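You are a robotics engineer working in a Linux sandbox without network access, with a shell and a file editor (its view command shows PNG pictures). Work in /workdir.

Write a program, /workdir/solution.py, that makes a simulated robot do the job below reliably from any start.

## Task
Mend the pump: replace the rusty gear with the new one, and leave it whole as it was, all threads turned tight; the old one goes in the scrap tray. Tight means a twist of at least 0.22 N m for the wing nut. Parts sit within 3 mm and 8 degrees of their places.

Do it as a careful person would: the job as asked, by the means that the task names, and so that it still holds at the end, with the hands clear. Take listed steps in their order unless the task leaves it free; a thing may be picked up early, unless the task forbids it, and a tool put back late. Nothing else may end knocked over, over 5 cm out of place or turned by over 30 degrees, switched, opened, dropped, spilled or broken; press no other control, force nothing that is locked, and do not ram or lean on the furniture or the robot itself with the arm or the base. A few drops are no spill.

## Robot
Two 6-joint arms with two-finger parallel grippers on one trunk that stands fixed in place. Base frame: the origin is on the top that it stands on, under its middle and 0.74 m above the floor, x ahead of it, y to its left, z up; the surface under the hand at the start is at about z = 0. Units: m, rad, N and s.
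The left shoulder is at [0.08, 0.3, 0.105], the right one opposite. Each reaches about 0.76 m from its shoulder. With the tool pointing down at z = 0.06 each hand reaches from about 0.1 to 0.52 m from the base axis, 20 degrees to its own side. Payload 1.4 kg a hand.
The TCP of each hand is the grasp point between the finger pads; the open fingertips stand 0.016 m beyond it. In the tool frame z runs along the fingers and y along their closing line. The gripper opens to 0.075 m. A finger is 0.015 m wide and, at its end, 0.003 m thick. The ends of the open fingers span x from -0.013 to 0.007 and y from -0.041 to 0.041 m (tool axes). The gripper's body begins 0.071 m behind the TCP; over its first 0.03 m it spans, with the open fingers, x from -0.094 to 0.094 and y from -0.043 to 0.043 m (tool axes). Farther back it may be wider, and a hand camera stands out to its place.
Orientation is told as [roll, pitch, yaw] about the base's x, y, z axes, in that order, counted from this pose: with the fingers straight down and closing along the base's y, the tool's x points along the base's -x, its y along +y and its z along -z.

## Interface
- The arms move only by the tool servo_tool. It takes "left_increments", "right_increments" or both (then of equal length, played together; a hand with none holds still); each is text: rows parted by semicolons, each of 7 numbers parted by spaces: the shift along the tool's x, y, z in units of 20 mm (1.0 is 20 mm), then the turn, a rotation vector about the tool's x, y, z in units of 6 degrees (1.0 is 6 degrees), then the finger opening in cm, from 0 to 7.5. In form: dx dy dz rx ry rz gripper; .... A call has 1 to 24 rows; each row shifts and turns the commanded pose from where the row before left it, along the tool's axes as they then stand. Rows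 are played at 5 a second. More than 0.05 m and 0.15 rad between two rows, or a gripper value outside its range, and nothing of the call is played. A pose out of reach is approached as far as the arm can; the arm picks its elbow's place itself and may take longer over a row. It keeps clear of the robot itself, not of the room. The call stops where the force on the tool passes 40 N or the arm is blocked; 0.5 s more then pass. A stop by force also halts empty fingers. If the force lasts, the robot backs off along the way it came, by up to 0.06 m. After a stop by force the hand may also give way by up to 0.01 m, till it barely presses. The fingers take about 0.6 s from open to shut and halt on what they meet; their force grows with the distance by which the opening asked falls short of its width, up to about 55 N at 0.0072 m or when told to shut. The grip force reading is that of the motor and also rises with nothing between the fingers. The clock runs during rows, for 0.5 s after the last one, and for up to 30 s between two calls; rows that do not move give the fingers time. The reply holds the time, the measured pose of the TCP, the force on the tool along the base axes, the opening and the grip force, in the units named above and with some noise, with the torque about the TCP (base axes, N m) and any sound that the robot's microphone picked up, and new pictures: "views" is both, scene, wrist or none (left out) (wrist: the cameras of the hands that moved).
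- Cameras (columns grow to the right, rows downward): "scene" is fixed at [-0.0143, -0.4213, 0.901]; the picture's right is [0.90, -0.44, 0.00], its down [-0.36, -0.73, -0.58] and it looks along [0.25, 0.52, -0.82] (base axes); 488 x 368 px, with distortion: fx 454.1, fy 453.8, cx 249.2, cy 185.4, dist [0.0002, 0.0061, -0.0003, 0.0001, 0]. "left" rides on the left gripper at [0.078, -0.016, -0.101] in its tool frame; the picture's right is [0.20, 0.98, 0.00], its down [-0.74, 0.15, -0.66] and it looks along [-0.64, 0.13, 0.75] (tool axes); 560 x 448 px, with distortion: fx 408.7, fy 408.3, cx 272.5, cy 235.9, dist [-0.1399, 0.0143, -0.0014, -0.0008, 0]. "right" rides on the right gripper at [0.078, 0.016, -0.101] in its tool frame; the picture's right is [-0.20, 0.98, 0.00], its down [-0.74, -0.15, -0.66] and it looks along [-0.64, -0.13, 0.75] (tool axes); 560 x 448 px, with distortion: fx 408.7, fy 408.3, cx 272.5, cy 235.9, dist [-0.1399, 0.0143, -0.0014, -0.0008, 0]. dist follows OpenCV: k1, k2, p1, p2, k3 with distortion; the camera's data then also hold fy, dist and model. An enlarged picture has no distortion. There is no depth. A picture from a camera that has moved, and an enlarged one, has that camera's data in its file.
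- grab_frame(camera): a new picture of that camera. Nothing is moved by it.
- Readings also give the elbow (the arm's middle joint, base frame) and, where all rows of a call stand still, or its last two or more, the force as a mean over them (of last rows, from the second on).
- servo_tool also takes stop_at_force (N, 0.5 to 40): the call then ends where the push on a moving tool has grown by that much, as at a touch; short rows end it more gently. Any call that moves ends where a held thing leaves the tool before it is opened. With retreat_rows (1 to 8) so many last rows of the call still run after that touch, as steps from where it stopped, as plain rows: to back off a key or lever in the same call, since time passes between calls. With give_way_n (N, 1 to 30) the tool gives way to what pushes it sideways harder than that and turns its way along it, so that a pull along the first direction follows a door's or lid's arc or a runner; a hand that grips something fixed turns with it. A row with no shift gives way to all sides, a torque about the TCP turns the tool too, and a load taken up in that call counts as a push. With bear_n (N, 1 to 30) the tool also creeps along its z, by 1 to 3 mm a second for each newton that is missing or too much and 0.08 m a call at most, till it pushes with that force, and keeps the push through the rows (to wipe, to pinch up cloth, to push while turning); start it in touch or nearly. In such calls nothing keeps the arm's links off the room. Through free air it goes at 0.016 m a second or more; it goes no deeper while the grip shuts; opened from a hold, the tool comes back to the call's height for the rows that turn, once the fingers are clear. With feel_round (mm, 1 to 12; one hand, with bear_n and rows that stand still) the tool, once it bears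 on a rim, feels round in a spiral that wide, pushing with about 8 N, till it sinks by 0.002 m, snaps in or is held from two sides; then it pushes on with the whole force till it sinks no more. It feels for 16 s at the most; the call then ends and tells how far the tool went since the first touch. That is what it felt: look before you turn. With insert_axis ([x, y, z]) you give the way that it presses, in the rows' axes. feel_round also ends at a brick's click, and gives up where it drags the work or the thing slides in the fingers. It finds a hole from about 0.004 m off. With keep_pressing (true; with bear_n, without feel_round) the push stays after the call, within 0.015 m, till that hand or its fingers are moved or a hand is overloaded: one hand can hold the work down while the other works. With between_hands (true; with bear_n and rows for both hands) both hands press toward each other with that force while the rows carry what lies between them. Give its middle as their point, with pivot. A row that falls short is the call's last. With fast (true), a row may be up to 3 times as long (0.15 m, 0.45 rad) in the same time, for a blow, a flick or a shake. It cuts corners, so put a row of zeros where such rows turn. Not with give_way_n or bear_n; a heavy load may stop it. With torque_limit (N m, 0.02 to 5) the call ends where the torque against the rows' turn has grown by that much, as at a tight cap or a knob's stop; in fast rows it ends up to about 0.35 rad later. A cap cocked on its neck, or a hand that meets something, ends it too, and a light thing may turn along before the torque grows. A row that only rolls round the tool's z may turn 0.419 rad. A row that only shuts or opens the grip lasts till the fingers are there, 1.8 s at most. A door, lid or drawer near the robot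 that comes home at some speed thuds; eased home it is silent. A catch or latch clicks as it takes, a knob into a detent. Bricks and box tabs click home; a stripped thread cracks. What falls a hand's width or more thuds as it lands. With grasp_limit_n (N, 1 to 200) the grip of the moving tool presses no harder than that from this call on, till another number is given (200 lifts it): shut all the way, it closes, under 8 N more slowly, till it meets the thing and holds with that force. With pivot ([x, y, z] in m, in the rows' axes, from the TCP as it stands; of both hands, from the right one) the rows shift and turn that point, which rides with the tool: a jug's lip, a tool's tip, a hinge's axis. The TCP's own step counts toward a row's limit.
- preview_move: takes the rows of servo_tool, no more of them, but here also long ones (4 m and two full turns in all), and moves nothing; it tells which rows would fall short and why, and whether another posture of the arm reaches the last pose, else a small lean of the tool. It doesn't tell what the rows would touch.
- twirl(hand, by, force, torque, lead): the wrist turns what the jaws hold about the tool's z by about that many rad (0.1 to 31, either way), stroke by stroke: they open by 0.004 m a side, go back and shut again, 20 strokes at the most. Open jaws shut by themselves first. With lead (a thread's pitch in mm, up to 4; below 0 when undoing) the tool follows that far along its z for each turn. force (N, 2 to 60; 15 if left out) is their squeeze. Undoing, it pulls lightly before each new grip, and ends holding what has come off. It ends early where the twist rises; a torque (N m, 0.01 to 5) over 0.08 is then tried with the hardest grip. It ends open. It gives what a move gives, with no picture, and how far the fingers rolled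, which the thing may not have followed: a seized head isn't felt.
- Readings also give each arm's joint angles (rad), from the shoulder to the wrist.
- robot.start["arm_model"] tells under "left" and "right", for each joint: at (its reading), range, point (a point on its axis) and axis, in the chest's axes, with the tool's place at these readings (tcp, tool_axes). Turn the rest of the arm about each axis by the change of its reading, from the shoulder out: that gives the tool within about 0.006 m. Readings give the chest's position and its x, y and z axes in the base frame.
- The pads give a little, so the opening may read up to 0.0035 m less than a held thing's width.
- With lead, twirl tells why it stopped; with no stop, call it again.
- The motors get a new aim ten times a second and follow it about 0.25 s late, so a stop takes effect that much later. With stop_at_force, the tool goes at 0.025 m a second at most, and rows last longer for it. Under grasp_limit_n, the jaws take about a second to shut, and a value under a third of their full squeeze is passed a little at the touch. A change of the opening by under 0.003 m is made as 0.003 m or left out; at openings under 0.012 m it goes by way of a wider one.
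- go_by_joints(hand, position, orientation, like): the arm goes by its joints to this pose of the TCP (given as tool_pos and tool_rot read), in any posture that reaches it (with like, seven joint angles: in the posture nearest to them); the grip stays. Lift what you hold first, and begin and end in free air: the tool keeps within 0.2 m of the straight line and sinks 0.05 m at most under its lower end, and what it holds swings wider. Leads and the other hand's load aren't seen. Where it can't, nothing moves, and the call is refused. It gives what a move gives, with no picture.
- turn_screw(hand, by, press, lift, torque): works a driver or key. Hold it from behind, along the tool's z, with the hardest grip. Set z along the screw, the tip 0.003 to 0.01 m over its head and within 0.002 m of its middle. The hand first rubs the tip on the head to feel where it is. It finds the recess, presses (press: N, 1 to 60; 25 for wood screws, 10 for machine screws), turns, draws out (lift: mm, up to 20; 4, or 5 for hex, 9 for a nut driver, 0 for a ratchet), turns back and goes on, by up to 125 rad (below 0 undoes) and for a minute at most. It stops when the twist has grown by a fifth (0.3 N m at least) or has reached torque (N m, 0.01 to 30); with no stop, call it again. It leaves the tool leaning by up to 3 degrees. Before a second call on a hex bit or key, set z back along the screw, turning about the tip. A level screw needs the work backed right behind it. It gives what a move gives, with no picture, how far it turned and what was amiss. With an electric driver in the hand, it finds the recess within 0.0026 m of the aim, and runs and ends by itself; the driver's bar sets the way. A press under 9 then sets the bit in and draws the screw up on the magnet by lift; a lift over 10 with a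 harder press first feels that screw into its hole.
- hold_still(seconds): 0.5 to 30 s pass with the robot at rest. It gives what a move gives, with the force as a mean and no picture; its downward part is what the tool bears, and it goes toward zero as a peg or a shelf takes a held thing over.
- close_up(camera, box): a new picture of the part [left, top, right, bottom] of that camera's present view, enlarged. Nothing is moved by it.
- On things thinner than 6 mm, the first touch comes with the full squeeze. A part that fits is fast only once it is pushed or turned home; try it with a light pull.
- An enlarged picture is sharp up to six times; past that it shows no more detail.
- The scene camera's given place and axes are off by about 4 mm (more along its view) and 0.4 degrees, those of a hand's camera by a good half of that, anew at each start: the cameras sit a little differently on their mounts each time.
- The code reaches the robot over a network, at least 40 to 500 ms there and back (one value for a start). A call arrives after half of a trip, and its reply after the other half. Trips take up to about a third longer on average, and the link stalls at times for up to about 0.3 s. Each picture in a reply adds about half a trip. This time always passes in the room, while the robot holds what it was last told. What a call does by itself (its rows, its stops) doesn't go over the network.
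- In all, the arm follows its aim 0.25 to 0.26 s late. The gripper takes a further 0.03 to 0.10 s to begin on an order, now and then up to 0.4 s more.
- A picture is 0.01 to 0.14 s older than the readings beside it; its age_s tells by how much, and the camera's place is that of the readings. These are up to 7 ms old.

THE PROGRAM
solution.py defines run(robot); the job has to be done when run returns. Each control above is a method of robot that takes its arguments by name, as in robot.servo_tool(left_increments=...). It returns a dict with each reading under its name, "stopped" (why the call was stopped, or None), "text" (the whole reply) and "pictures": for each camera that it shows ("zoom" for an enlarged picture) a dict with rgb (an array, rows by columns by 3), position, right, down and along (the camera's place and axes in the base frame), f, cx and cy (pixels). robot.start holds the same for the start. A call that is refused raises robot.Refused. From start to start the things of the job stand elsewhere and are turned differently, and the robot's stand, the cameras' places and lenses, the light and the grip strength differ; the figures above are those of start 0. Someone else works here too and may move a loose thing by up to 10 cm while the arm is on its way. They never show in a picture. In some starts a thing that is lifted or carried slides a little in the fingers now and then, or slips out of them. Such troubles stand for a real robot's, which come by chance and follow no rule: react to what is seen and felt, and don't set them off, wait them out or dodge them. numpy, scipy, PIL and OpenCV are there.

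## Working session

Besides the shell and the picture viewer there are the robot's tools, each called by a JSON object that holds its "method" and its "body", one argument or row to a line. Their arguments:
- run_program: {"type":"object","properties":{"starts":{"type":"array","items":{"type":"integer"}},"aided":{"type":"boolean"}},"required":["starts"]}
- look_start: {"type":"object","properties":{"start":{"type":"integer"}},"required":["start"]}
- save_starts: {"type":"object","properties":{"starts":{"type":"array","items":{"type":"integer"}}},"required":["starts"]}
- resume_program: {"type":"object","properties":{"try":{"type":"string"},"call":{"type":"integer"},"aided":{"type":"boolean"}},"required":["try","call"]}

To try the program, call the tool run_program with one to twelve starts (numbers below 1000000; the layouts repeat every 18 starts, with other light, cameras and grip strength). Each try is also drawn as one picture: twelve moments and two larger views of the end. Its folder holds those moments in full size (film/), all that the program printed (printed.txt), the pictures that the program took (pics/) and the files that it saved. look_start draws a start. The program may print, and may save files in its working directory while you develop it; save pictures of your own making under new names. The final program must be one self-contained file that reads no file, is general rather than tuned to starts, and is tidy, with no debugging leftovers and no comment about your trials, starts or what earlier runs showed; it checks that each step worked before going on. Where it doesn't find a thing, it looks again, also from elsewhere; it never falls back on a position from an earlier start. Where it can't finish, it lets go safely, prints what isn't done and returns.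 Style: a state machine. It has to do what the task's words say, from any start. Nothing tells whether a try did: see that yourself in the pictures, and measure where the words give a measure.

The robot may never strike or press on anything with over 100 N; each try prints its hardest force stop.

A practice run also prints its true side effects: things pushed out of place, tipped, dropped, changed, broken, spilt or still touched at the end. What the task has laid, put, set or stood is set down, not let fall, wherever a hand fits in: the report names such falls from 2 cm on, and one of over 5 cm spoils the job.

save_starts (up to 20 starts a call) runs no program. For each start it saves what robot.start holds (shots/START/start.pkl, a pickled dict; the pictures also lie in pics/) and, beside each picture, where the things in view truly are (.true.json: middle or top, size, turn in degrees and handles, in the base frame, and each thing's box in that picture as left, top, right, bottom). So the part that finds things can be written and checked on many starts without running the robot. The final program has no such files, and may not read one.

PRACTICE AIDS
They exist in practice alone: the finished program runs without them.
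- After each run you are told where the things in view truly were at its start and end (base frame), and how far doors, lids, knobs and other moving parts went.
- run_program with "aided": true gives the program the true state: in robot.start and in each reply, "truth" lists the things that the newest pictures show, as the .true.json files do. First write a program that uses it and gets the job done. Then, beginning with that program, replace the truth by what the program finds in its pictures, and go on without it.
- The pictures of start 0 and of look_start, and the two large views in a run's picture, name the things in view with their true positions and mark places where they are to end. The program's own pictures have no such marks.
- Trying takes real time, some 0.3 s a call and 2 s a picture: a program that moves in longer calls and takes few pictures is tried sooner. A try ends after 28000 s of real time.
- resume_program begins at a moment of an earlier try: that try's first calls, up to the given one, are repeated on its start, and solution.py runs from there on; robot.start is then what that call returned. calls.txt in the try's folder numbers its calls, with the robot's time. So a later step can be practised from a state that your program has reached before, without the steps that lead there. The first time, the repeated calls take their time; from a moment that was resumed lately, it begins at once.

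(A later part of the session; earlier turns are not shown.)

```bash
cd /workdir; cat src/a_geom.py src/b_fit.py src/c_models.py
```

```text
"""Mend the pump: strip it, swap the rusty gear for the new one, build it up and tighten the wing nuts.

The arms' readings are several millimetres and degrees off, so every step is measured in the hand's
camera: solid models of the pump, the parts and the fingers are fitted to the edges in its pictures.
"""
import collections
import contextlib
import copy
import functools
import itertools

import cv2
import numpy as np
from scipy.sparse.csgraph import dijkstra
from scipy.spatial.distance import cdist
from scipy.spatial.transform import Rotation

MM = 0.001
DEG = np.pi / 180
UP = np.array([0.0, 0.0, 1.0])
FINGERS_DOWN = np.diag([-1.0, 1.0, -1.0])


# ---------------------------------------------------------------- geometry

def unit(v):
    v = np.asarray(v, float)
    return v / (np.linalg.norm(v, axis=-1, keepdims=True) + 1e-12)


def norm(v):
    return float(np.linalg.norm(v))


def wrap(angle, period=2 * np.pi):
    return (angle + period / 2) % period - period / 2


def turn(vector):
    """Rotation matrix of a rotation vector."""
    return cv2.Rodrigues(np.asarray(vector, float))[0]


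def turn_vector(R):
    return Rotation.from_matrix(R).as_rotvec()


def about_z(angle):
    return turn(UP * angle)


def about_x(angle):
    return turn((angle, 0, 0))


def about_y(angle):
    return turn((0, angle, 0))


def swing(a, b):
    """The smallest rotation that takes direction a to direction b."""
    axis = np.cross(a, b)
    return turn(unit(axis) * np.arctan2(norm(axis), np.dot(a, b)))


def frame(position=(0, 0, 0), R=np.eye(3)):
    T = np.eye(4)
    T[:3, :3], T[:3, 3] = R, position
    return T


def flat(x, y, z=0.0, yaw=0.0):
    return frame((x, y, z), about_z(yaw))


def inv(T):
    return frame(-T[:3, :3].T @ T[:3, 3], T[:3, :3].T)


def apply(T, points):
    return np.asarray(points, float) @ T[:3, :3].T + T[:3, 3]


def shifted(T, shift):
    return frame(T[:3, 3] + shift, T[:3, :3])


def nudged(T, step, pivot):
    """T turned by step[3:] about the pivot and shifted by step[:3], all in the outer frame."""
    R = turn(step[3:])
    return frame(R @ (T[:3, 3] - pivot) + pivot + step[:3], R @ T[:3, :3])


def gap(A, B):
    """Shift and rotation vector that lead from pose A to pose B."""
    return np.r_[B[:3, 3] - A[:3, 3], turn_vector(B[:3, :3] @ A[:3, :3].T)]


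def blend(A, B, share):
    return nudged(A, gap(A, B) * share, A[:3, 3])


def yaw_of(T):
    return float(np.arctan2(T[1, 0], T[0, 0]))


def tilt_of(T):
    return float(np.arccos(np.clip(T[2, 2], -1, 1)))


def lies(T):
    return tilt_of(T) > 30 * DEG


def heading(tool):
    """Which way a hand faces: the turn of its closing line about the vertical."""
    return float(np.arctan2(-tool[0, 1], tool[1, 1]))


# ---------------------------------------------------------------- pictures and model fitting

class View:
    """One picture with its camera. pose is the camera's place as believed; hidden marks the robot's pixels."""

    def __init__(self, picture):
        self.rgb = np.ascontiguousarray(picture['rgb'])
        self.height, self.width = self.rgb.shape[:2]
        self.f = np.array([picture['f'], picture.get('fy', picture['f'])], float)
        self.centre = np.array([picture['cx'], picture['cy']], float) - 0.5
        self.dist = np.array(picture.get('dist', np.zeros(5)), float)
        u, _, v = np.linalg.svd(np.array([picture[k] for k in ('right', 'down', 'along')], float).T)
        self.pose = frame(picture['position'], u @ v)
        self.hidden = np.zeros((self.height, self.width), bool)
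        self.smoothed = {}

    def pixels(self, points):
        """Pixels of points that are given in the camera's own frame."""
        depth = np.maximum(points[..., 2], 1e-3)
        x, y = np.clip(points[..., 0] / depth, -1.3, 1.3), np.clip(points[..., 1] / depth, -1.3, 1.3)
        k1, k2, p1, p2, k3 = self.dist
        r = x * x + y * y
        bent = np.stack([x * k + 2 * p1 * x * y + p2 * (r + 2 * x * x),
                         y * k + p1 * (r + 2 * y * y) + 2 * p2 * x * y], -1)
        return bent * self.f + self.centre

    def project(self, points):
        return self.pixels(apply(inv(self.pose), points))

    def rays(self, pixels):
        """The unit rays through pixels, in the camera's own frame."""
        xy = cv2.undistortPoints(((pixels - self.centre) / self.f).reshape(-1, 1, 2), np.eye(3), self.dist)[:, 0]
        return unit(np.c_[xy, np.ones(len(xy))])

    def shows(self, pixels, margin=2):
        u, v = np.moveaxis(np.round(pixels).astype(int), -1, 0)
        inside = (u >= margin) & (v >= margin) & (u < self.width - margin) & (v < self.height - margin)
        return inside & ~self.hidden[np.clip(v, 0, self.height - 1), np.clip(u, 0, self.width - 1)]

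    def sample(self, pixels, blur):
        if blur not in self.smoothed:
            self.smoothed[blur] = cv2.GaussianBlur(tone(self.rgb), (0, 0), blur)
        rows = np.asarray(pixels, np.float32).reshape(-1, pixels.shape[-2], 2)
        values = cv2.remap(self.smoothed[blur], rows, None, cv2.INTER_LINEAR, borderMode=cv2.BORDER_REPLICATE)
        return values.reshape(pixels.shape[:-1] + (3,))


def tone(rgb):
    """Brightness and two colour differences, on a log scale so that lighting and colour casts only add."""
    mix = np.array([[0.33, 0.9, 0.4], [0.34, -0.9, 0.4], [0.33, 0.0, -0.8]], np.float32)
    return np.log(np.asarray(rgb, np.float32) + 25) @ mix


class Prism:
    """A convex outline drawn out from z0 to z1 (or tapered to an upper one), with the colours of its top and sides.

    weight: how much its edges count. stress: how much brightness and colour count in telling them.
    mirrors: its sides take on the colour of what is under it; the given one is that over the table.
    """

    def __init__(self, outline, z0, z1, top, side=None, upper=None, place=np.eye(4), weight=1.0, stress=(1, 1, 1),
                 mirrors=False, spacing=1.6 * MM):
        self.low, self.high = (apply(place, np.c_[corners, np.full(len(corners), z)])
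                               for corners, z in ((outline, z0), (outline if upper is None else upper, z1)))
        sides, axis = np.roll(self.low, -1, 0) - self.low, place[:3, 2]
        self.normals = np.vstack([unit(np.cross(sides, self.high - self.low)), axis, -axis])
        self.offsets = (self.normals * np.vstack([self.low, self.high[0], self.low[0]])).sum(1)
        self.middle = (self.low.mean(0) + self.high.mean(0)) / 2
        self.radius = np.linalg.norm(np.vstack([self.low, self.high]) - self.middle, axis=1).max()
        self.tones = tone([top, top if side is None else side])
        self.weight, self.stress, self.mirrors, self.spacing = weight, stress, mirrors, spacing
        ends = np.r_[0, np.cumsum(np.linalg.norm(sides, axis=1))]
        count = max(int(ends[-1] / spacing), 8)
        steps = np.interp((np.arange(count) + 0.5) * ends[-1] / count, ends, np.arange(len(ends)))
        self.rim_side, share = steps.astype(int), (steps % 1)[:, None]
        self.rims = [end[self.rim_side] * (1 - share) + np.roll(end, -1, 0)[self.rim_side] * share
                     for end in (self.high, self.low)]
        self.rim_ways = unit(sides)[self.rim_side]

    def moved(self, T):
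        other = copy.copy(self)
        other.low, other.high, other.middle = apply(T, self.low), apply(T, self.high), apply(T, self.middle)
        other.rims, other.rim_ways = [apply(T, rim) for rim in self.rims], self.rim_ways @ T[:3, :3].T
        other.normals = self.normals @ T[:3, :3].T
        other.offsets = self.offsets + other.normals @ T[:3, 3]
        return other

    def clearance(self, points):
        """About how far each point lies outside; below 0 within."""
        return (points @ self.normals.T - self.offsets).max(-1)

    def edges(self, eye):
        """Points and directions of the edges that can show from the eye."""
        facing = self.normals @ eye > self.offsets
        points, ways = [], []
        for rim, end_faces in zip(self.rims, facing[-2:]):
            keep = facing[self.rim_side] | end_faces
            points.append(rim[keep])
            ways.append(self.rim_ways[keep])
        for i in np.flatnonzero(facing[:-2] != np.roll(facing[:-2], 1)):
            way = self.high[i] - self.low[i]
            count = int(norm(way) / self.spacing)
            points.append(self.low[i] + np.outer((np.arange(count) + 0.5) / max(count, 1), way))
            ways.append(np.tile(unit(way), (count, 1)))
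        return np.vstack(points), np.vstack(ways)

    def hit(self, eye, rays):
        """Distance along each unit ray to the prism (inf where it misses) and the face that is hit."""
        distance, face = np.full(len(rays), np.inf), np.zeros(len(rays), int)
        to_middle = self.middle - eye
        near = np.flatnonzero((rays @ to_middle) ** 2 > to_middle @ to_middle - self.radius ** 2)
        if len(near):
            slope = rays[near] @ self.normals.T
            t = (self.offsets - self.normals @ eye) / np.where(np.abs(slope) < 1e-12, 1e-12, slope)
            entries = np.where(slope < 0, t, -np.inf)
            enter, leave = entries.max(1), np.where(slope >= 0, t, np.inf).min(1)
            distance[near] = np.where((enter < leave) & (enter > 0), enter, np.inf)
            face[near] = entries.argmax(1)
        return distance, face


def cast(view, bodies, rays):
    """For rays in the camera's frame: the distance and tone of what each meets, and which face of the last body."""
    distance, tones, face = np.full(len(rays), np.inf), np.tile(tone(TABLE), (len(rays), 1)), None
    for model, pose in bodies:
        camera, face, behind = inv(pose) @ view.pose, np.full(len(rays), -2), tones.copy()
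        local = rays @ camera[:3, :3].T
        for number, prism in enumerate(model):
            t, struck = prism.hit(camera[:3, 3], local)
            nearer = np.flatnonzero(t < distance)
            if len(nearer):
                steep = (prism.normals @ pose[2, :3] < 0.75)[struck[nearer]].astype(int)
                distance[nearer], face[nearer], tones[nearer] = t[nearer], 2 * number + steep, prism.tones[steep]
                if prism.mirrors:
                    tones[nearer] += (behind[nearer] - tone(TABLE)) * steep[:, None]
    return distance, tones, face


class Outline:
    """The visible edges of a model in a view, each with the change of tone that is expected across it."""

    def __init__(self, view, model, pose, others=(), most=700, clip=True):
        self.view = view
        to_camera = inv(view.pose) @ pose
        eye = inv(to_camera)[:3, 3]
        found = [prism.edges(eye) for prism in model]
        owner = np.concatenate([np.full(len(p), i) for i, (p, _) in enumerate(found)])
        points, ways = (np.vstack(x) for x in zip(*found))
        weight = np.array([prism.weight for prism in model])[owner]
        seen = apply(to_camera, points)
        keep = np.flatnonzero((weight > 0) & (seen[:, 2] > 0.02) & (view.shows(view.pixels(seen)) | (not clip)))
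        if len(keep) > 2 * most:
            keep = keep[np.linspace(0, len(keep) - 1, 2 * most).astype(int)]
        owner, points, ways, weight, seen = owner[keep], points[keep], ways[keep], weight[keep], seen[keep]
        rays = unit(seen)
        across = unit(np.cross(rays, ways @ to_camera[:3, :3].T)) * 1.2 / view.f[0]
        sides = unit(np.vstack([rays - across, rays + across]))
        distance, tones, face = (np.stack(np.split(x, 2)) for x in cast(view, [*others, (model, pose)], sides))
        depth = np.linalg.norm(seen, axis=1)
        own, in_front = face // 2 == owner, distance < depth - 1.5 * MM - 4 * depth / view.f[0]
        keep = (face[0] != face[1]) & own.any(0) & (own | ~in_front).all(0)
        stress = np.array([prism.stress for prism in model])[owner]
        change = (tones[1] - tones[0]) * stress
        strength = np.linalg.norm(change, axis=1)
        keep = np.flatnonzero(keep & (strength > 0.1))
        if len(keep) > most:
            keep = keep[np.linspace(0, len(keep) - 1, most).astype(int)]
        self.points, self.change, self.stress = points[keep], unit(change[keep]), stress[keep]; self.owner = owner[keep]
        self.weight = weight[keep] * np.clip(strength[keep] / 0.5, 0.4, 1)
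        self.normals = unit(view.pixels(rays[keep] + across[keep]) - view.pixels(rays[keep]))

    def __len__(self):
        return len(self.points)

    def at(self, pose):
        return self.view.project(apply(pose, self.points))

    def response(self, pixels, blur):
        """How well the picture shows the expected edge at pixels (edges x tries x 2): -1 to 1."""
        step = self.normals[:, None] * max(blur, 1.0) * 1.2
        seen = (self.view.sample(pixels + step, blur) - self.view.sample(pixels - step, blur)) * self.stress[:, None]
        like = (seen * self.change[:, None]).sum(-1)
        return like / (np.linalg.norm(seen, axis=-1) + 0.2) * self.view.shows(pixels), like

    def scores(self, poses, blur):
        """Mean edge response for each of these poses, all near the one that the outline was made for."""
        if not len(self):
            return np.zeros(len(poses))
        moves = inv(self.view.pose) @ np.asarray(poses)
        seen = np.einsum('kij,nj->nki', moves[:, :3, :3], self.points) + moves[:, :3, 3]
        return self.weight @ self.response(self.view.pixels(seen), blur)[0] / self.weight.sum()

    def matches(self, pose, reach):
        """For each edge the offset along its normal to the best edge in the picture, and a weight."""
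        offsets = np.linspace(-reach, reach, 2 * min(int(2 * reach), 14) + 1)
        pixels = self.at(pose)[:, None] + offsets[None, :, None] * self.normals[:, None]
        quality, like = self.response(pixels, 0.8 if reach < 8 else 1.6)
        merit = np.maximum(quality, 0) * np.sqrt(np.maximum(like, 0))
        best = (merit * np.exp(-0.5 * (offsets / reach) ** 2)).argmax(1)
        rows, inner = np.arange(len(best)), np.clip(best, 1, len(offsets) - 2)
        a, b, c = like[rows, inner - 1], like[rows, inner], like[rows, inner + 1]
        fine = np.clip((a - c) / np.minimum(2 * (a - 2 * b + c), -1e-6), -1, 1)
        weight = np.clip(quality[rows, best] * 2 - 0.2, 0, 1) * (best == inner) * self.weight
        return offsets[inner] + fine * (offsets[1] - offsets[0]), weight


class Fit:
    """A fitted pose with its mean edge response, its number of edge points and its covariance.

    holds: whether it bears out a thing that was expected there.
    """

    def __init__(self, pose, score, edges, information):
        self.pose, self.score, self.edges, self.doubt = pose, score, edges, np.linalg.inv(information)
        self.evidence = (score - 0.25) * edges
        self.holds = self.evidence > 0 and edges >= 30


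def spread(shift, angle, axes=np.eye(3)):
    """A covariance of shift and turn from their standard errors (mm and degrees) along these axes."""
    scaled = np.kron(np.eye(2), axes) * np.r_[np.ones(3) * shift * MM, np.ones(3) * angle * DEG]
    return scaled @ scaled.T


def refine(view, model, pose, doubt, pivot=(0, 0, 0), others=(), reaches=(10, 6, 4, 2.5), prior=None):
    """Pull a model onto the picture's edges. doubt: the prior's covariance of shift and turn (base axes)."""
    prior = pose if prior is None else prior
    stiffness = np.linalg.inv(doubt)
    information, outline = stiffness, None
    for reach in reaches:
        outline = Outline(view, model, pose, others)
        if len(outline) < 8:
            return Fit(pose, 0.0, len(outline), stiffness)
        offsets, trust = outline.matches(pose, reach)
        targets = outline.at(pose) + offsets[:, None] * outline.normals
        for _ in range(4):
            centre, here = apply(pose, pivot), outline.at(pose)
            miss = ((targets - here) * outline.normals).sum(1)
            slopes = np.stack([((outline.at(nudged(pose, step, centre)) - here) * outline.normals).sum(1)
                               for step in np.eye(6) * 1e-5], 1) / 1e-5
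            weight = trust / (1 + (miss / (0.3 * reach)) ** 2) ** 2 / max(0.35 * reach, 2.0) ** 2
            information = slopes.T @ (slopes * weight[:, None]) + stiffness
            back = np.r_[apply(prior, pivot) - centre, gap(pose, prior)[3:]]
            pose = nudged(pose, np.linalg.solve(information, slopes.T @ (weight * miss) + stiffness @ back), centre)
    return Fit(pose, float(outline.scores([pose], 0.8)[0]), len(outline), information)


def slide(view, model, pose, span, others=(), pivot=(0, 0, 0), axes=None):
    """The best place for a model within span of its pose, sought across the line of sight or along two axes."""
    centre = apply(pose, pivot)
    sight = centre - view.pose[:3, 3]
    if axes is None:
        first = unit(np.cross(view.pose[:3, 1], sight))
        axes = np.array([first, unit(np.cross(sight, first))])
    pixel = norm(sight) / view.f[0]
    step = max(span / 9, 1.5 * pixel)
    ticks = np.arange(-int(span / step), int(span / step) + 1) * step
    shifts = np.stack(np.meshgrid(ticks, ticks), -1).reshape(-1, 2) @ axes
    poses = np.tile(pose, (len(shifts), 1, 1))
    poses[:, :3, 3] += shifts
    blur = float(np.clip(np.round(0.7 * step / pixel), 1, 5))
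    scores = Outline(view, model, pose, others, most=260, clip=False).scores(poses, blur)
    best = int(np.argmax(scores))
    return poses[best], float(scores[best])


# ---------------------------------------------------------------- the things, in millimetres

TABLE, RED, BRASS, DULL_BRASS = (111, 140, 121), (150, 45, 25), (185, 145, 45), (125, 95, 30)
ALLOY, DULL_ALLOY, BLACK, IRON = (180, 180, 188), (105, 115, 112), (25, 25, 32), (54, 54, 53)
STEEL, BRIGHT, YELLOW, ORANGE = (195, 197, 203), (230, 230, 235), (205, 170, 30), (230, 170, 75)
PAPER = (225, 220, 205)
RUST, GREY, MIRRORED, HOLE = (120, 65, 20), (145, 142, 150), (95, 120, 104), (35, 40, 38)


def disc(x, y, radius, sides=24):
    angles = np.arange(sides) * 2 * np.pi / sides
    return (np.c_[np.cos(angles), np.sin(angles)] * radius * 1.004 + (x, y)) * MM


def slab(length, width, radius):
    angles = np.linspace(0, np.pi / 2, 6)
    return np.vstack([np.c_[np.cos(angles + k * np.pi / 2), np.sin(angles + k * np.pi / 2)] * radius
                      + np.multiply(signs, (length / 2 - radius, width / 2 - radius))
                      for k, signs in enumerate([(1, 1), (-1, 1), (-1, -1), (1, -1)])]) * MM


def solid(outline, z0, z1, *colours, **options):
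    return Prism(outline, z0 * MM, z1 * MM, *colours, **options)


def box(x0, x1, y0, y1):
    (x0, x1), (y0, y1) = sorted((x0, x1)), sorted((y0, y1))
    return np.array([(x1, y1), (x0, y1), (x0, y0), (x1, y0)]) * MM


# A finger's cross-sections from its tip back (tool z, x from and to, inner and outer face): as much of it as the
# hand's camera sees, and all of it.
FINGER = [(14.6, -5.1, 6.3, 0.1, 2.8), (-9.5, -25.8, 6.3, 0.4, 7.1), (-56.7, -59, 6.8, 3.7, 25.4), (-72, -60, 10, 3.7, 25.4)]
WHOLE_FINGER = [(14.6, -5.5, 6.5, 0.1, 2.8), (-9.5, -30, 7, 0.4, 7.5), (-51, -95, 8, 3, 26), (-72, -95, 10, 3, 26)]


def finger_model(*openings, sections=FINGER):
    """The fingers at an opening, or the room that they sweep between two."""
    model, inner, outer = [], min(openings) / MM / 2, max(openings) / MM / 2
    for side in (-1, 1):
        rings = [(z, box(x0, x1, side * (inner + y0), side * (outer + y1))) for z, x0, x1, y0, y1 in sections]
        for (z1, upper), (z0, lower), weight, spacing in zip(rings, rings[1:], (1, 1, 0), (0.5, 1.5, 9)):
            model.append(solid(lower, z0, z1, (40, 42, 42), upper=upper, weight=weight, spacing=spacing * MM))
    return model


def hide(view, model, pose, margin):
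    """Mark the pixels that a model covers, and a margin round them, as hidden."""
    mask = np.zeros(view.hidden.shape, np.uint8)
    for prism in model:
        corners = apply(inv(view.pose) @ pose, np.vstack([prism.low, prism.high]))
        if corners[:, 2].min() > 0.01:
            cv2.fillConvexPoly(mask, cv2.convexHull(np.round(view.pixels(corners)).astype(np.int32)), 1)
    view.hidden |= cv2.dilate(mask, cv2.getStructuringElement(cv2.MORPH_ELLIPSE, (2 * margin + 1,) * 2)) > 0


STUDS, DRIVE, IDLER = (-62, 62), -15, 15
STUD_TOP, PITCH, TOOTH = 103 * MM, 1.25 * MM, 36 * DEG
CASE = slab(150, 55.8, 10.5)


def mark(x, radius, z, colour=HOLE):
    """A hole, drawn as a dark spot on the face that it is in."""
    return solid(disc(x, 0, radius, 20), z, z + 0.1, colour, spacing=1.1 * MM)


def body_model():
    """What stays of the pump when it is stripped; x runs along it, from the drive gear to the idler."""
    model = [solid(slab(198.7, 88.3, 3), 0, 9.2, IRON, BLACK), solid(CASE, 9.2, 55, RED, weight=0.7),
             solid(disc(DRIVE, 0, 5.9, 16), 55, 99, (35, 36, 50), BLACK, weight=0.6)]
    model += [mark(x, 18.7, 55, (50, 12, 10)) for x in (DRIVE, IDLER)]
    for side, x in zip((-1, 1), STUDS):
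        port = frame((0, 0, 25.5 * MM), about_x(-side * np.pi / 2))
        model += [solid(disc(0, 0, 9.9, 6), 28, 35, BRASS, place=port, weight=0.4),
                  solid(disc(0, 0, 7.9, 12), 35, 45.4, YELLOW, place=port),
                  solid(disc(x, 0, 4, 12), 55, 101.8, (120, 110, 110), weight=0),
                  solid(disc(x, 0, 2.95, 12), 101.8, STUD_TOP / MM, BRIGHT, spacing=0.8 * MM)]
        model += [solid(disc(88.1 * side, y, 4.8, 12), 9.2, 15, STEEL) for y in (-32, 32)]
    return model


def gear_model(*colours, **options):
    fine = dict(spacing=1.2 * MM, **options)
    tooth = np.array([(10.5, -2), (14, -2.35), (17.6, -0.8), (17.6, 0.8), (14, 2.35), (10.5, 2)]) * MM
    return [solid(disc(0, 0, 11.2, 20), 20, 37.8, *colours, **fine), solid(disc(0, 0, 5.9, 16), 0, 63.3, *colours, **fine),
            solid(disc(0, 0, 5.9, 16), 63.3, 65, *colours, upper=disc(0, 0, 4.7, 16), **fine),
            *(solid(tooth, 20, 37.8, *colours, place=flat(0, 0, 0, k * TOOTH), **fine) for k in range(10))]


def plate_model():
    return [solid(CASE, 0, 8, ORANGE, DULL_BRASS), *(mark(x, 5.1, 8) for x in STUDS), *(mark(x, 6.6, 8) for x in (DRIVE, IDLER))]


def cover_model():
    return [solid(CASE, 0, 22, ALLOY, DULL_ALLOY), solid(disc(IDLER, 0, 11.5), 22, 27, ALLOY, weight=0),
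            solid(disc(DRIVE, 0, 11.9), 22, 26.4, BLACK, weight=1.5), *(mark(x, 4.5, 22) for x in STUDS)]


def tumbled_cover_model():
    block = solid(CASE, 0, 22, ALLOY, (140, 140, 142), stress=(0.7, 1.6, 1.3))
    return [block, *cover_model()[1:], *(mark(x, 4.5, -0.1) for x in STUDS), *(mark(x, 6.2, -0.1) for x in (DRIVE, IDLER))]


def ring(outer, inner, *rest, **options):
    sector = np.vstack([disc(0, 0, outer)[:3], disc(0, 0, inner)[[2, 0]]])
    return [solid(sector, *rest, place=flat(0, 0, 0, k * 30 * DEG), **options) for k in range(12)]


def washer_model(*colours, **options):
    return ring(11.05, 4.7, 1, 7, *colours, spacing=0.8 * MM, **options)


def nut_model():
    wing, brass = np.array([(8, 0.2), (18.6, 12.8), (18.4, 18.9), (11.8, 20.1), (6.7, 8.4)]) * MM, (150, 118, 35)
    fine = dict(spacing=MM, stress=(0.6, 1.2, 1.2))
    return ring(8, 3.8, 0.5, 9.1, brass, **fine) + [
        solid(wing, -1.75, 1.75, brass, place=frame(R=about_z(yaw) @ about_x(np.pi / 2)), **fine) for yaw in (0, np.pi)]


def tray_model():
    walls = [box(side * 71, side * 75, -54, 54) for side in (-1, 1)] + [box(-74, 74, side * 51, side * 55) for side in (-1, 1)]
    return [solid(box(-72, 72, -52, 52), 0, 4, YELLOW, weight=0), *(solid(wall, 0, 35, YELLOW, spacing=2.5 * MM) for wall in walls)]


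def leaflet_model():
    board = solid(box(-210, 210, -96, -92), 0, 265, PAPER, upper=box(-210, 210, 40, 44), spacing=6 * MM)
    return [board, solid(box(-210, 210, -92, 96), 0, 3, (150, 150, 145), weight=0)]


def shell(model, spacing):
    """Points all over a model, about that far apart or as far as those of its own edges."""
    points = []
    for prism in model:
        step = max(spacing, prism.spacing)
        high, low = (np.vstack([rim[::round(step / prism.spacing)], corners[::-(-len(corners) // 8)]])
                     for rim, corners in zip(prism.rims, (prism.high, prism.low)))
        points += [np.linspace(low, high, int(norm(high[0] - low[0]) / step / 1.5) + 2),
                   np.linspace(high, high.mean(0), 4)[1:, ::2], np.linspace(low, low.mean(0), 4)[1:, ::2]]
    return np.vstack([group.reshape(-1, 3) for group in points])


@functools.lru_cache(maxsize=None)
def hand_shell(*openings):
    """Points on what of a hand may touch something: fingers, body, camera and wrist."""
    fingers = finger_model(*openings, sections=WHOLE_FINGER)
    blocks = [solid(box(-96, 10, -45, 45), -110, -70, BLACK), solid(box(58, 97, -36, 36), -125, -82, BLACK)]
    return np.vstack([shell(fingers[::3], 4 * MM), shell(fingers[1::3] + fingers[2::3], 6 * MM), shell(blocks, 10 * MM),
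                      shell([solid(box(-100, 40, -50, 50), -220, -110, BLACK)], 20 * MM)])
```

```bash
cd /workdir; cat src/d_arm.py src/e_hand.py
```

```text
# ---------------------------------------------------------------- the arms

class Chain:
    """Kinematics of one arm (a swivel, three parallel hinges, a side hinge and a roll) from its description."""

    def __init__(self, start, hand):
        model, chest = start['arm_model'][hand], np.array(start['chest position'])
        self.joints = [i for i, axis in enumerate(model['axis']) if norm(axis) > 0.5]
        self.rest, self.limits = np.array(model['at'])[self.joints], np.array(model['range'])[self.joints]
        self.points, self.axes = np.array(model['point'])[self.joints] + chest, unit(model['axis'])[self.joints]
        u, _, v = np.linalg.svd(np.array(model['tool_axes']).T)
        self.tool = frame(model['tcp'] + chest, u @ v)
        askew = np.arcsin(self.axes[5] @ self.axes[3]) * np.sign(np.cross(self.axes[5], self.axes[4]) @ self.axes[3])
        square = nudged(np.eye(4), np.r_[0, 0, 0, self.axes[4] * askew], self.points[4])
        self.axes[5], self.points[5] = square[:3, :3] @ self.axes[5], apply(square, self.points[5])
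        self.tool, self.rest[4] = square @ self.tool, self.rest[4] + askew
        self.base = self.points[0] * (1, 1, 0)
        self.wrist = self.points[5] + self.axes[5] * ((self.points[4] - self.points[5]) @ self.axes[5])
        side = self.axes[4] * np.sign(self.axes[4, 0])
        self.wrist_axes = np.array([side, self.axes[1], np.cross(side, self.axes[1])]).T

    def forward(self, q):
        """The tool's pose, its Jacobian and the joints' places."""
        R, t, axes, points = np.eye(3), np.zeros(3), [], []
        for axis, point, angle in zip(self.axes, self.points, q - self.rest):
            axes.append(R @ axis)
            points.append(R @ point + t)
            step = turn(axis * angle)
            t, R = t + R @ (point - step @ point), R @ step
        pose, axes, points = frame(t, R) @ self.tool, np.array(axes), np.array(points)
        return pose, np.vstack([np.cross(axes, pose[:3, 3] - points).T, axes.T]), points

    def bearing(self, point):
        return float(np.arctan2(point[1] - self.base[1], point[0] - self.base[0]))

    def in_plane(self, point):
        return complex(norm((point - self.base)[:2]), point[2])

    def solve(self, pose):
        """Joint angles for a pose, elbow up and whatever the limits; None if it is too far away."""
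        move = pose @ inv(self.tool)
        wrist = apply(move, self.wrist)
        swivel = self.bearing(wrist) - self.bearing(self.wrist)
        R = self.wrist_axes.T @ about_z(-swivel) @ move[:3, :3] @ self.wrist_axes
        pitch, side, roll = np.arctan2(R[0, 2], R[2, 2]), np.arcsin(np.clip(-R[1, 2], -1, 1)), np.arctan2(R[1, 0], R[1, 1])
        shoulder, elbow, hinge = (self.in_plane(point) for point in self.points[1:4])
        upper, fore = elbow - shoulder, hinge - elbow
        span = self.in_plane(wrist) - (self.in_plane(self.wrist) - hinge) * np.exp(-1j * pitch) - shoulder
        cosine = (abs(upper) ** 2 + abs(span) ** 2 - abs(fore) ** 2) / (2 * abs(upper) * abs(span))
        if abs(cosine) > 0.995:
            return None
        lifted = abs(upper) * np.exp(1j * (np.angle(span) + np.arccos(cosine)))
        first, second = np.angle(upper / lifted), np.angle(fore / (span - lifted))
        signs = np.sign([self.axes[0, 2], 1, 1, 1, self.axes[4, 0], self.axes[5, 2]])
        return self.rest + signs * (swivel, first, second - first, pitch - second, side, roll)

    def slack(self, q):
        """How far the tightest joint is from its end, in rad; below 0 if out of reach."""
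        return -1.0 if q is None else float(np.minimum(q - self.limits[:, 0], self.limits[:, 1] - q).min())

    def room(self, pose):
        return self.slack(self.solve(pose))


def tool_pose(position, yaw, lean=0.0):
    """Fingers down and turned by yaw; lean tips them away from the hand's camera."""
    return frame(position, about_z(yaw) @ about_y(-lean) @ FINGERS_DOWN)


def measure_mount(picture, tool, opening):
    """Where a hand's camera truly sits in the tool frame, from the fingers' outline in its picture."""
    view, fingers = View(picture), finger_model(opening)
    view.pose = inv(tool) @ view.pose
    view.hidden[int(0.83 * view.height):] = True
    start, _ = slide(view, fingers, np.eye(4), 9 * MM)
    fit = refine(view, fingers, start, spread(3, 0.2), reaches=(14, 8, 4, 2.5, 2.5), prior=np.eye(4))
    return inv(fit.pose) @ view.pose, fit.score


WIDE, PADS, ROOM = 75 * MM, (0, 0, 11 * MM), 0.05


class Hand:
    """An arm with its gripper and camera. It takes and gives true poses, and learns what its readings are off by.

    errors holds six joint offsets, a shift of the base, a shift of the tool, and what is left at this posture.
    """
    LOCAL = spread(0.9, 0.3)

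    def __init__(self, robot, side):
        self.robot, self.side = robot, side
        self.chain = Chain(robot.start, side)
        self.errors, self.read = np.zeros(18), None
        self.note(robot.start)
        self.aim, self.trim, self.sag, self.opening = self.read, np.zeros(6), 0.0, min(self.width, WIDE)
        self.mount, self.mount_score = measure_mount(robot.start['pictures'][side], self.read, self.width)
        roots = np.diag(np.r_[np.multiply((1, 0.9, 0.7, 2.2, 1.7, 3), DEG), np.multiply((8, 8, 3, 1.3, 1, 1), MM), np.zeros(6)])
        roots[6:9, :6] = -self.slopes()[:3, :6] @ roots[:6, :6]
        self.doubt = roots @ roots.T
        self.doubt[12:, 12:] = self.LOCAL
        self.errors[8:10] = -2 * MM, -1.9 * MM

    def note(self, reply):
        def value(name):
            return np.array(reply[self.side + '_' + name])
        before = self.read
        self.read = frame(value('tool_pos'), Rotation.from_euler('xyz', value('tool_rot')).as_matrix() @ FINGERS_DOWN)
        self.angles = self.chain.solve(self.read)
        if self.angles is None:
            self.angles = value('joint angles')[self.chain.joints]
        self.width, self.force, self.torque = float(value('width')), value('force'), value('ft_torque')
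        self.stopped, self.picture = reply.get('stopped'), reply.get('pictures', {}).get(self.side)
        self.touched = "on the row's line" in (self.stopped or '')
        if before is not None:
            way = gap(before, self.read)
            kept = 0.9 * np.exp(-norm(way[:3]) / 0.15 - norm(way[3:]) / 1.5)
            self.errors[12:] *= kept
            self.doubt[12:] *= kept
            self.doubt[:, 12:] *= kept
            self.doubt[12:, 12:] += (1 - kept ** 2) * self.LOCAL

    def pose_at(self, angles):
        T = self.chain.forward(angles + self.errors[:6])[0]
        T = shifted(T, self.errors[6:9] + T[:3, :3] @ self.errors[9:12])
        return nudged(T, self.errors[12:], T[:3, 3])

    @property
    def pose(self):
        return self.pose_at(self.angles)

    @property
    def aimed(self):
        """The joint angles that the arm was last sent to."""
        angles = self.chain.solve(nudged(self.aim, -self.trim, self.aim[:3, 3]))
        return self.angles if angles is None else angles

    @property
    def goal(self):
        return self.pose_at(self.aimed)

    def angles_for(self, pose):
        T = nudged(pose, -self.errors[12:], pose[:3, 3])
        angles = self.chain.solve(shifted(T, -self.errors[6:9] - T[:3, :3] @ self.errors[9:12]))
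        return None if angles is None else angles - self.errors[:6]

    def room(self, *poses):
        """How far the joints stay from their ends at all these poses; below 0 if one is out of reach."""
        return min(self.chain.slack(self.angles_for(pose)) for pose in poses)

    def within_reach(self, pose, lean=28, inward=0.3, room=ROOM, pivot=PADS):
        """This pose or else one that leans outward, and then is drawn in, as little as will do; None if none does."""
        outward = unit((pose[:3, 3] - self.chain.base) * (1, 1, 0))
        changes = [(angle, inward and max(angle - 20, 0) * 5 * MM) for angle in range(lean)]
        for angle, drawn in changes + [(lean, drawn) for drawn in np.arange(0.04, inward, 0.012)]:
            other = nudged(pose, np.r_[-outward * drawn, np.cross(outward, UP) * angle * DEG], apply(pose, pivot))
            if self.room(other) >= room:
                return other
        return None

    def facing(self, point, yaw, distance):
        """A pose from which the camera has a point well in view, that far beyond the fingers."""
        ahead = np.array([-0.25, 0, 1]) * distance
        pose = tool_pose(point, yaw) @ frame(-ahead)
        eased = self.within_reach(pose, pivot=ahead)
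        return pose if eased is None else eased

    def withdrawn(self, angles, height, reach=np.inf):
        """This posture with the tool raised to at least that height and drawn in to at most that reach."""
        pose = self.pose_at(angles)
        out = (pose[:3, 3] - self.chain.base) * (1, 1, 0)
        shift = UP * max(height - pose[2, 3], 0) - unit(out) * max(norm(out) - reach, 0)
        other = self.within_reach(shifted(pose, shift)) if norm(shift) > 4 * MM else None
        return angles if other is None else self.angles_for(other)

    def posture(self, bearing, reach, height, roll, lean):
        """Joint angles from the tool's place round the arm's foot; the angles, in degrees, count outward."""
        bearing, roll = np.multiply((bearing, roll), np.sign(self.chain.base[1]) * DEG)
        R = about_z(bearing) @ about_y(-lean * DEG) @ about_z(roll) @ FINGERS_DOWN
        return self.chain.solve(frame(self.chain.base + about_z(bearing) @ (reach, 0, height), R))

    def slopes(self):
        """How the true pose changes with the errors."""
        T, jacobian, _ = self.chain.forward(self.angles + self.errors[:6])
        return np.hstack([jacobian, np.eye(6)[:, :3], np.vstack([T[:3, :3], np.zeros((3, 3))]), np.eye(6)])

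    def snapshot(self):
        """The camera's present picture with the readings that go with it."""
        if self.picture is None:
            self.picture = self.robot.grab_frame(camera=self.side)['pictures'][self.side]
        return self.picture, self.angles, self.width

    def view(self, snapshot=None):
        picture, angles, width = snapshot or self.snapshot()
        view, pose = View(picture), self.pose_at(angles)
        view.pose = pose @ self.mount
        view.hidden[int(0.83 * view.height):] = True
        hide(view, finger_model(width), pose, 4)
        return view

    def sight(self, model, pose, others=()):
        """Correct the errors by a look at something whose pose is known; tells whether it was seen."""
        view, slopes, here = self.view(), self.slopes(), self.pose
        doubt = slopes @ self.doubt @ slopes.T
        middle = np.mean([prism.middle for prism in model], 0)
        span = 3 * np.sqrt(np.trace(doubt[:3, :3]) + np.trace(doubt[3:, 3:]) * norm(apply(pose, middle) - here[:3, 3]) ** 2)
        start, _ = slide(view, model, pose, span + 3 * MM, others, middle)
        fit = refine(view, model, start, doubt, apply(inv(pose), here[:3, 3]), others, (12, 8, 5, 3, 2.5), pose)
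        if fit.score < 0.38 or fit.edges < 60:
            return False
        gain = self.doubt @ slopes.T @ np.linalg.inv(doubt)
        self.errors += gain @ gap(here, pose @ inv(fit.pose) @ here)
        self.doubt += gain @ (fit.doubt - doubt) @ gain.T
        return True

    def play(self, steps, look=False, **options):
        """Play steps of (joint angles, opening); None keeps either as it is. Tells why it stopped, if it did."""
        for first in range(0, len(steps), 24):
            aims, rows = [self.aim], []
            for angles, opening in steps[first:first + 24]:
                aim = aims[-1] if angles is None else self.chain.forward(angles)[0]
                aims.append(aim if angles is None else nudged(aim, self.trim, aim[:3, 3]))
                self.opening = self.opening if opening is None else float(np.clip(opening, 0, WIDE))
                move = inv(aims[-2]) @ aims[-1]
                rows.append(np.r_[move[:3, 3] / 0.02, turn_vector(move[:3, :3]) / (6 * DEG), self.opening * 100])
            options[self.side + '_increments'] = ';'.join(' '.join('%.5f' % value for value in row) for row in rows)
            if look and first + 24 >= len(steps):
                options['views'] = 'wrist'
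            reply = self.robot.servo_tool(**options)
            self.note(reply)
            self.aim = aims[-1]
            if self.touched:
                way = unit(aims[-1][:3, 3] - aims[0][:3, 3])
                self.aim = min(aims, key=lambda aim: norm(gap(aim, self.read) * (1, 1, 1, 0.1, 0.1, 0.1)))
                self.aim = shifted(self.aim, way * (way @ (self.read - self.aim)[:3, 3]))
            elif self.stopped or 'feel_round' in options or 'out of reach' in reply['text']:
                self.aim = self.read
            if self.stopped:
                break
        return self.stopped

    def steps(self, poses, opening=None):
        """Steps through these poses, each brought within the joints' ranges."""
        steps = []
        for pose in poses:
            eased = self.within_reach(pose, 10, 0, ROOM / 2)
            angles = self.angles_for(pose if eased is None else eased)
            if angles is not None:
                steps.append((np.clip(angles, self.chain.limits[:, 0] + 0.02, self.chain.limits[:, 1] - 0.02), opening))
        return steps

    def line(self, start, end, stride=25 * MM, angle=0.1):
        way = gap(start, end)
        count = int(np.ceil(max(norm(way[:3]) / stride, norm(way[3:]) / angle, 1)))
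        return [blend(start, end, (i + 1) / count) for i in range(count)]

    def sweep(self, start, end):
        """Joint angles for rows that go evenly from one posture to another."""
        count = 1
        while True:
            way = np.linspace(start, end, count + 1)
            poses = [self.chain.forward(angles)[0] for angles in way]
            moves = np.array([gap(a, b) for a, b in zip(poses, poses[1:])])
            excess = max(np.linalg.norm(moves[:, :3], axis=1).max() / 0.032, np.linalg.norm(moves[:, 3:], axis=1).max() / 0.12)
            if excess <= 1:
                return list(way[1:])
            count = int(count * excess) + 1

    def move(self, pose, opening=None, stride=25 * MM, **options):
        return self.play(self.steps(self.line(self.goal, pose, stride), opening), **options)

    def settle(self, pose, within=0.8 * MM, tries=3):
        """In free air: go to a pose close by, and aim off for what the soft joints leave undone."""
        for _ in range(tries):
            miss = gap(self.pose, pose)
            if norm(miss[:3]) < within and norm(miss[3:]) < within / 0.08:
                break
            goal = self.goal
            self.trim = self.trim + gap(self.pose, goal)
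            self.play(self.steps(self.line(goal, pose)))

    def press(self, pose, force):
        """Go straight toward a pose till something is in the way; tells how far short of it the tool stays.

        The joints' friction feels like a touch too, so a touch counts only if a harder push gains nothing.
        """
        way, short = unit((pose - self.pose)[:3, 3]), np.inf
        for push in force + np.array([0, 4, 4, 5, 6, 7]):
            self.move(pose, stride=2.5 * MM, stop_at_force=float(push))
            before, short = short, way @ (pose - self.pose)[:3, 3]
            if not self.touched or before - short < 1.2 * MM:
                break
        return short

    def relax(self):
        """Stop pushing up or down."""
        return self.move(shifted(self.goal, UP * (self.pose - self.goal)[2, 3]))

    def bear(self, sag):
        """Allow for a load that pulls the arm down by so much, and bends it in a way not yet seen."""
        self.doubt[12:, 12:] += self.LOCAL * abs(sag - self.sag) / (5 * MM)
        self.trim, self.sag = self.trim + np.r_[UP * (sag - self.sag), 0, 0, 0], sag

    def regain(self):
        """In free air: if the arm stands far from its aim, take where it stands for the aim."""
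        miss = gap(self.read, self.aim)
        if norm(miss[:3]) > 12 * MM or norm(miss[3:]) > 2 * DEG:
            self.aim, self.trim = self.read, np.zeros(6)

    def grip(self, opening, rows=2, **options):
        return self.play([(None, opening)] * rows, **options)
```

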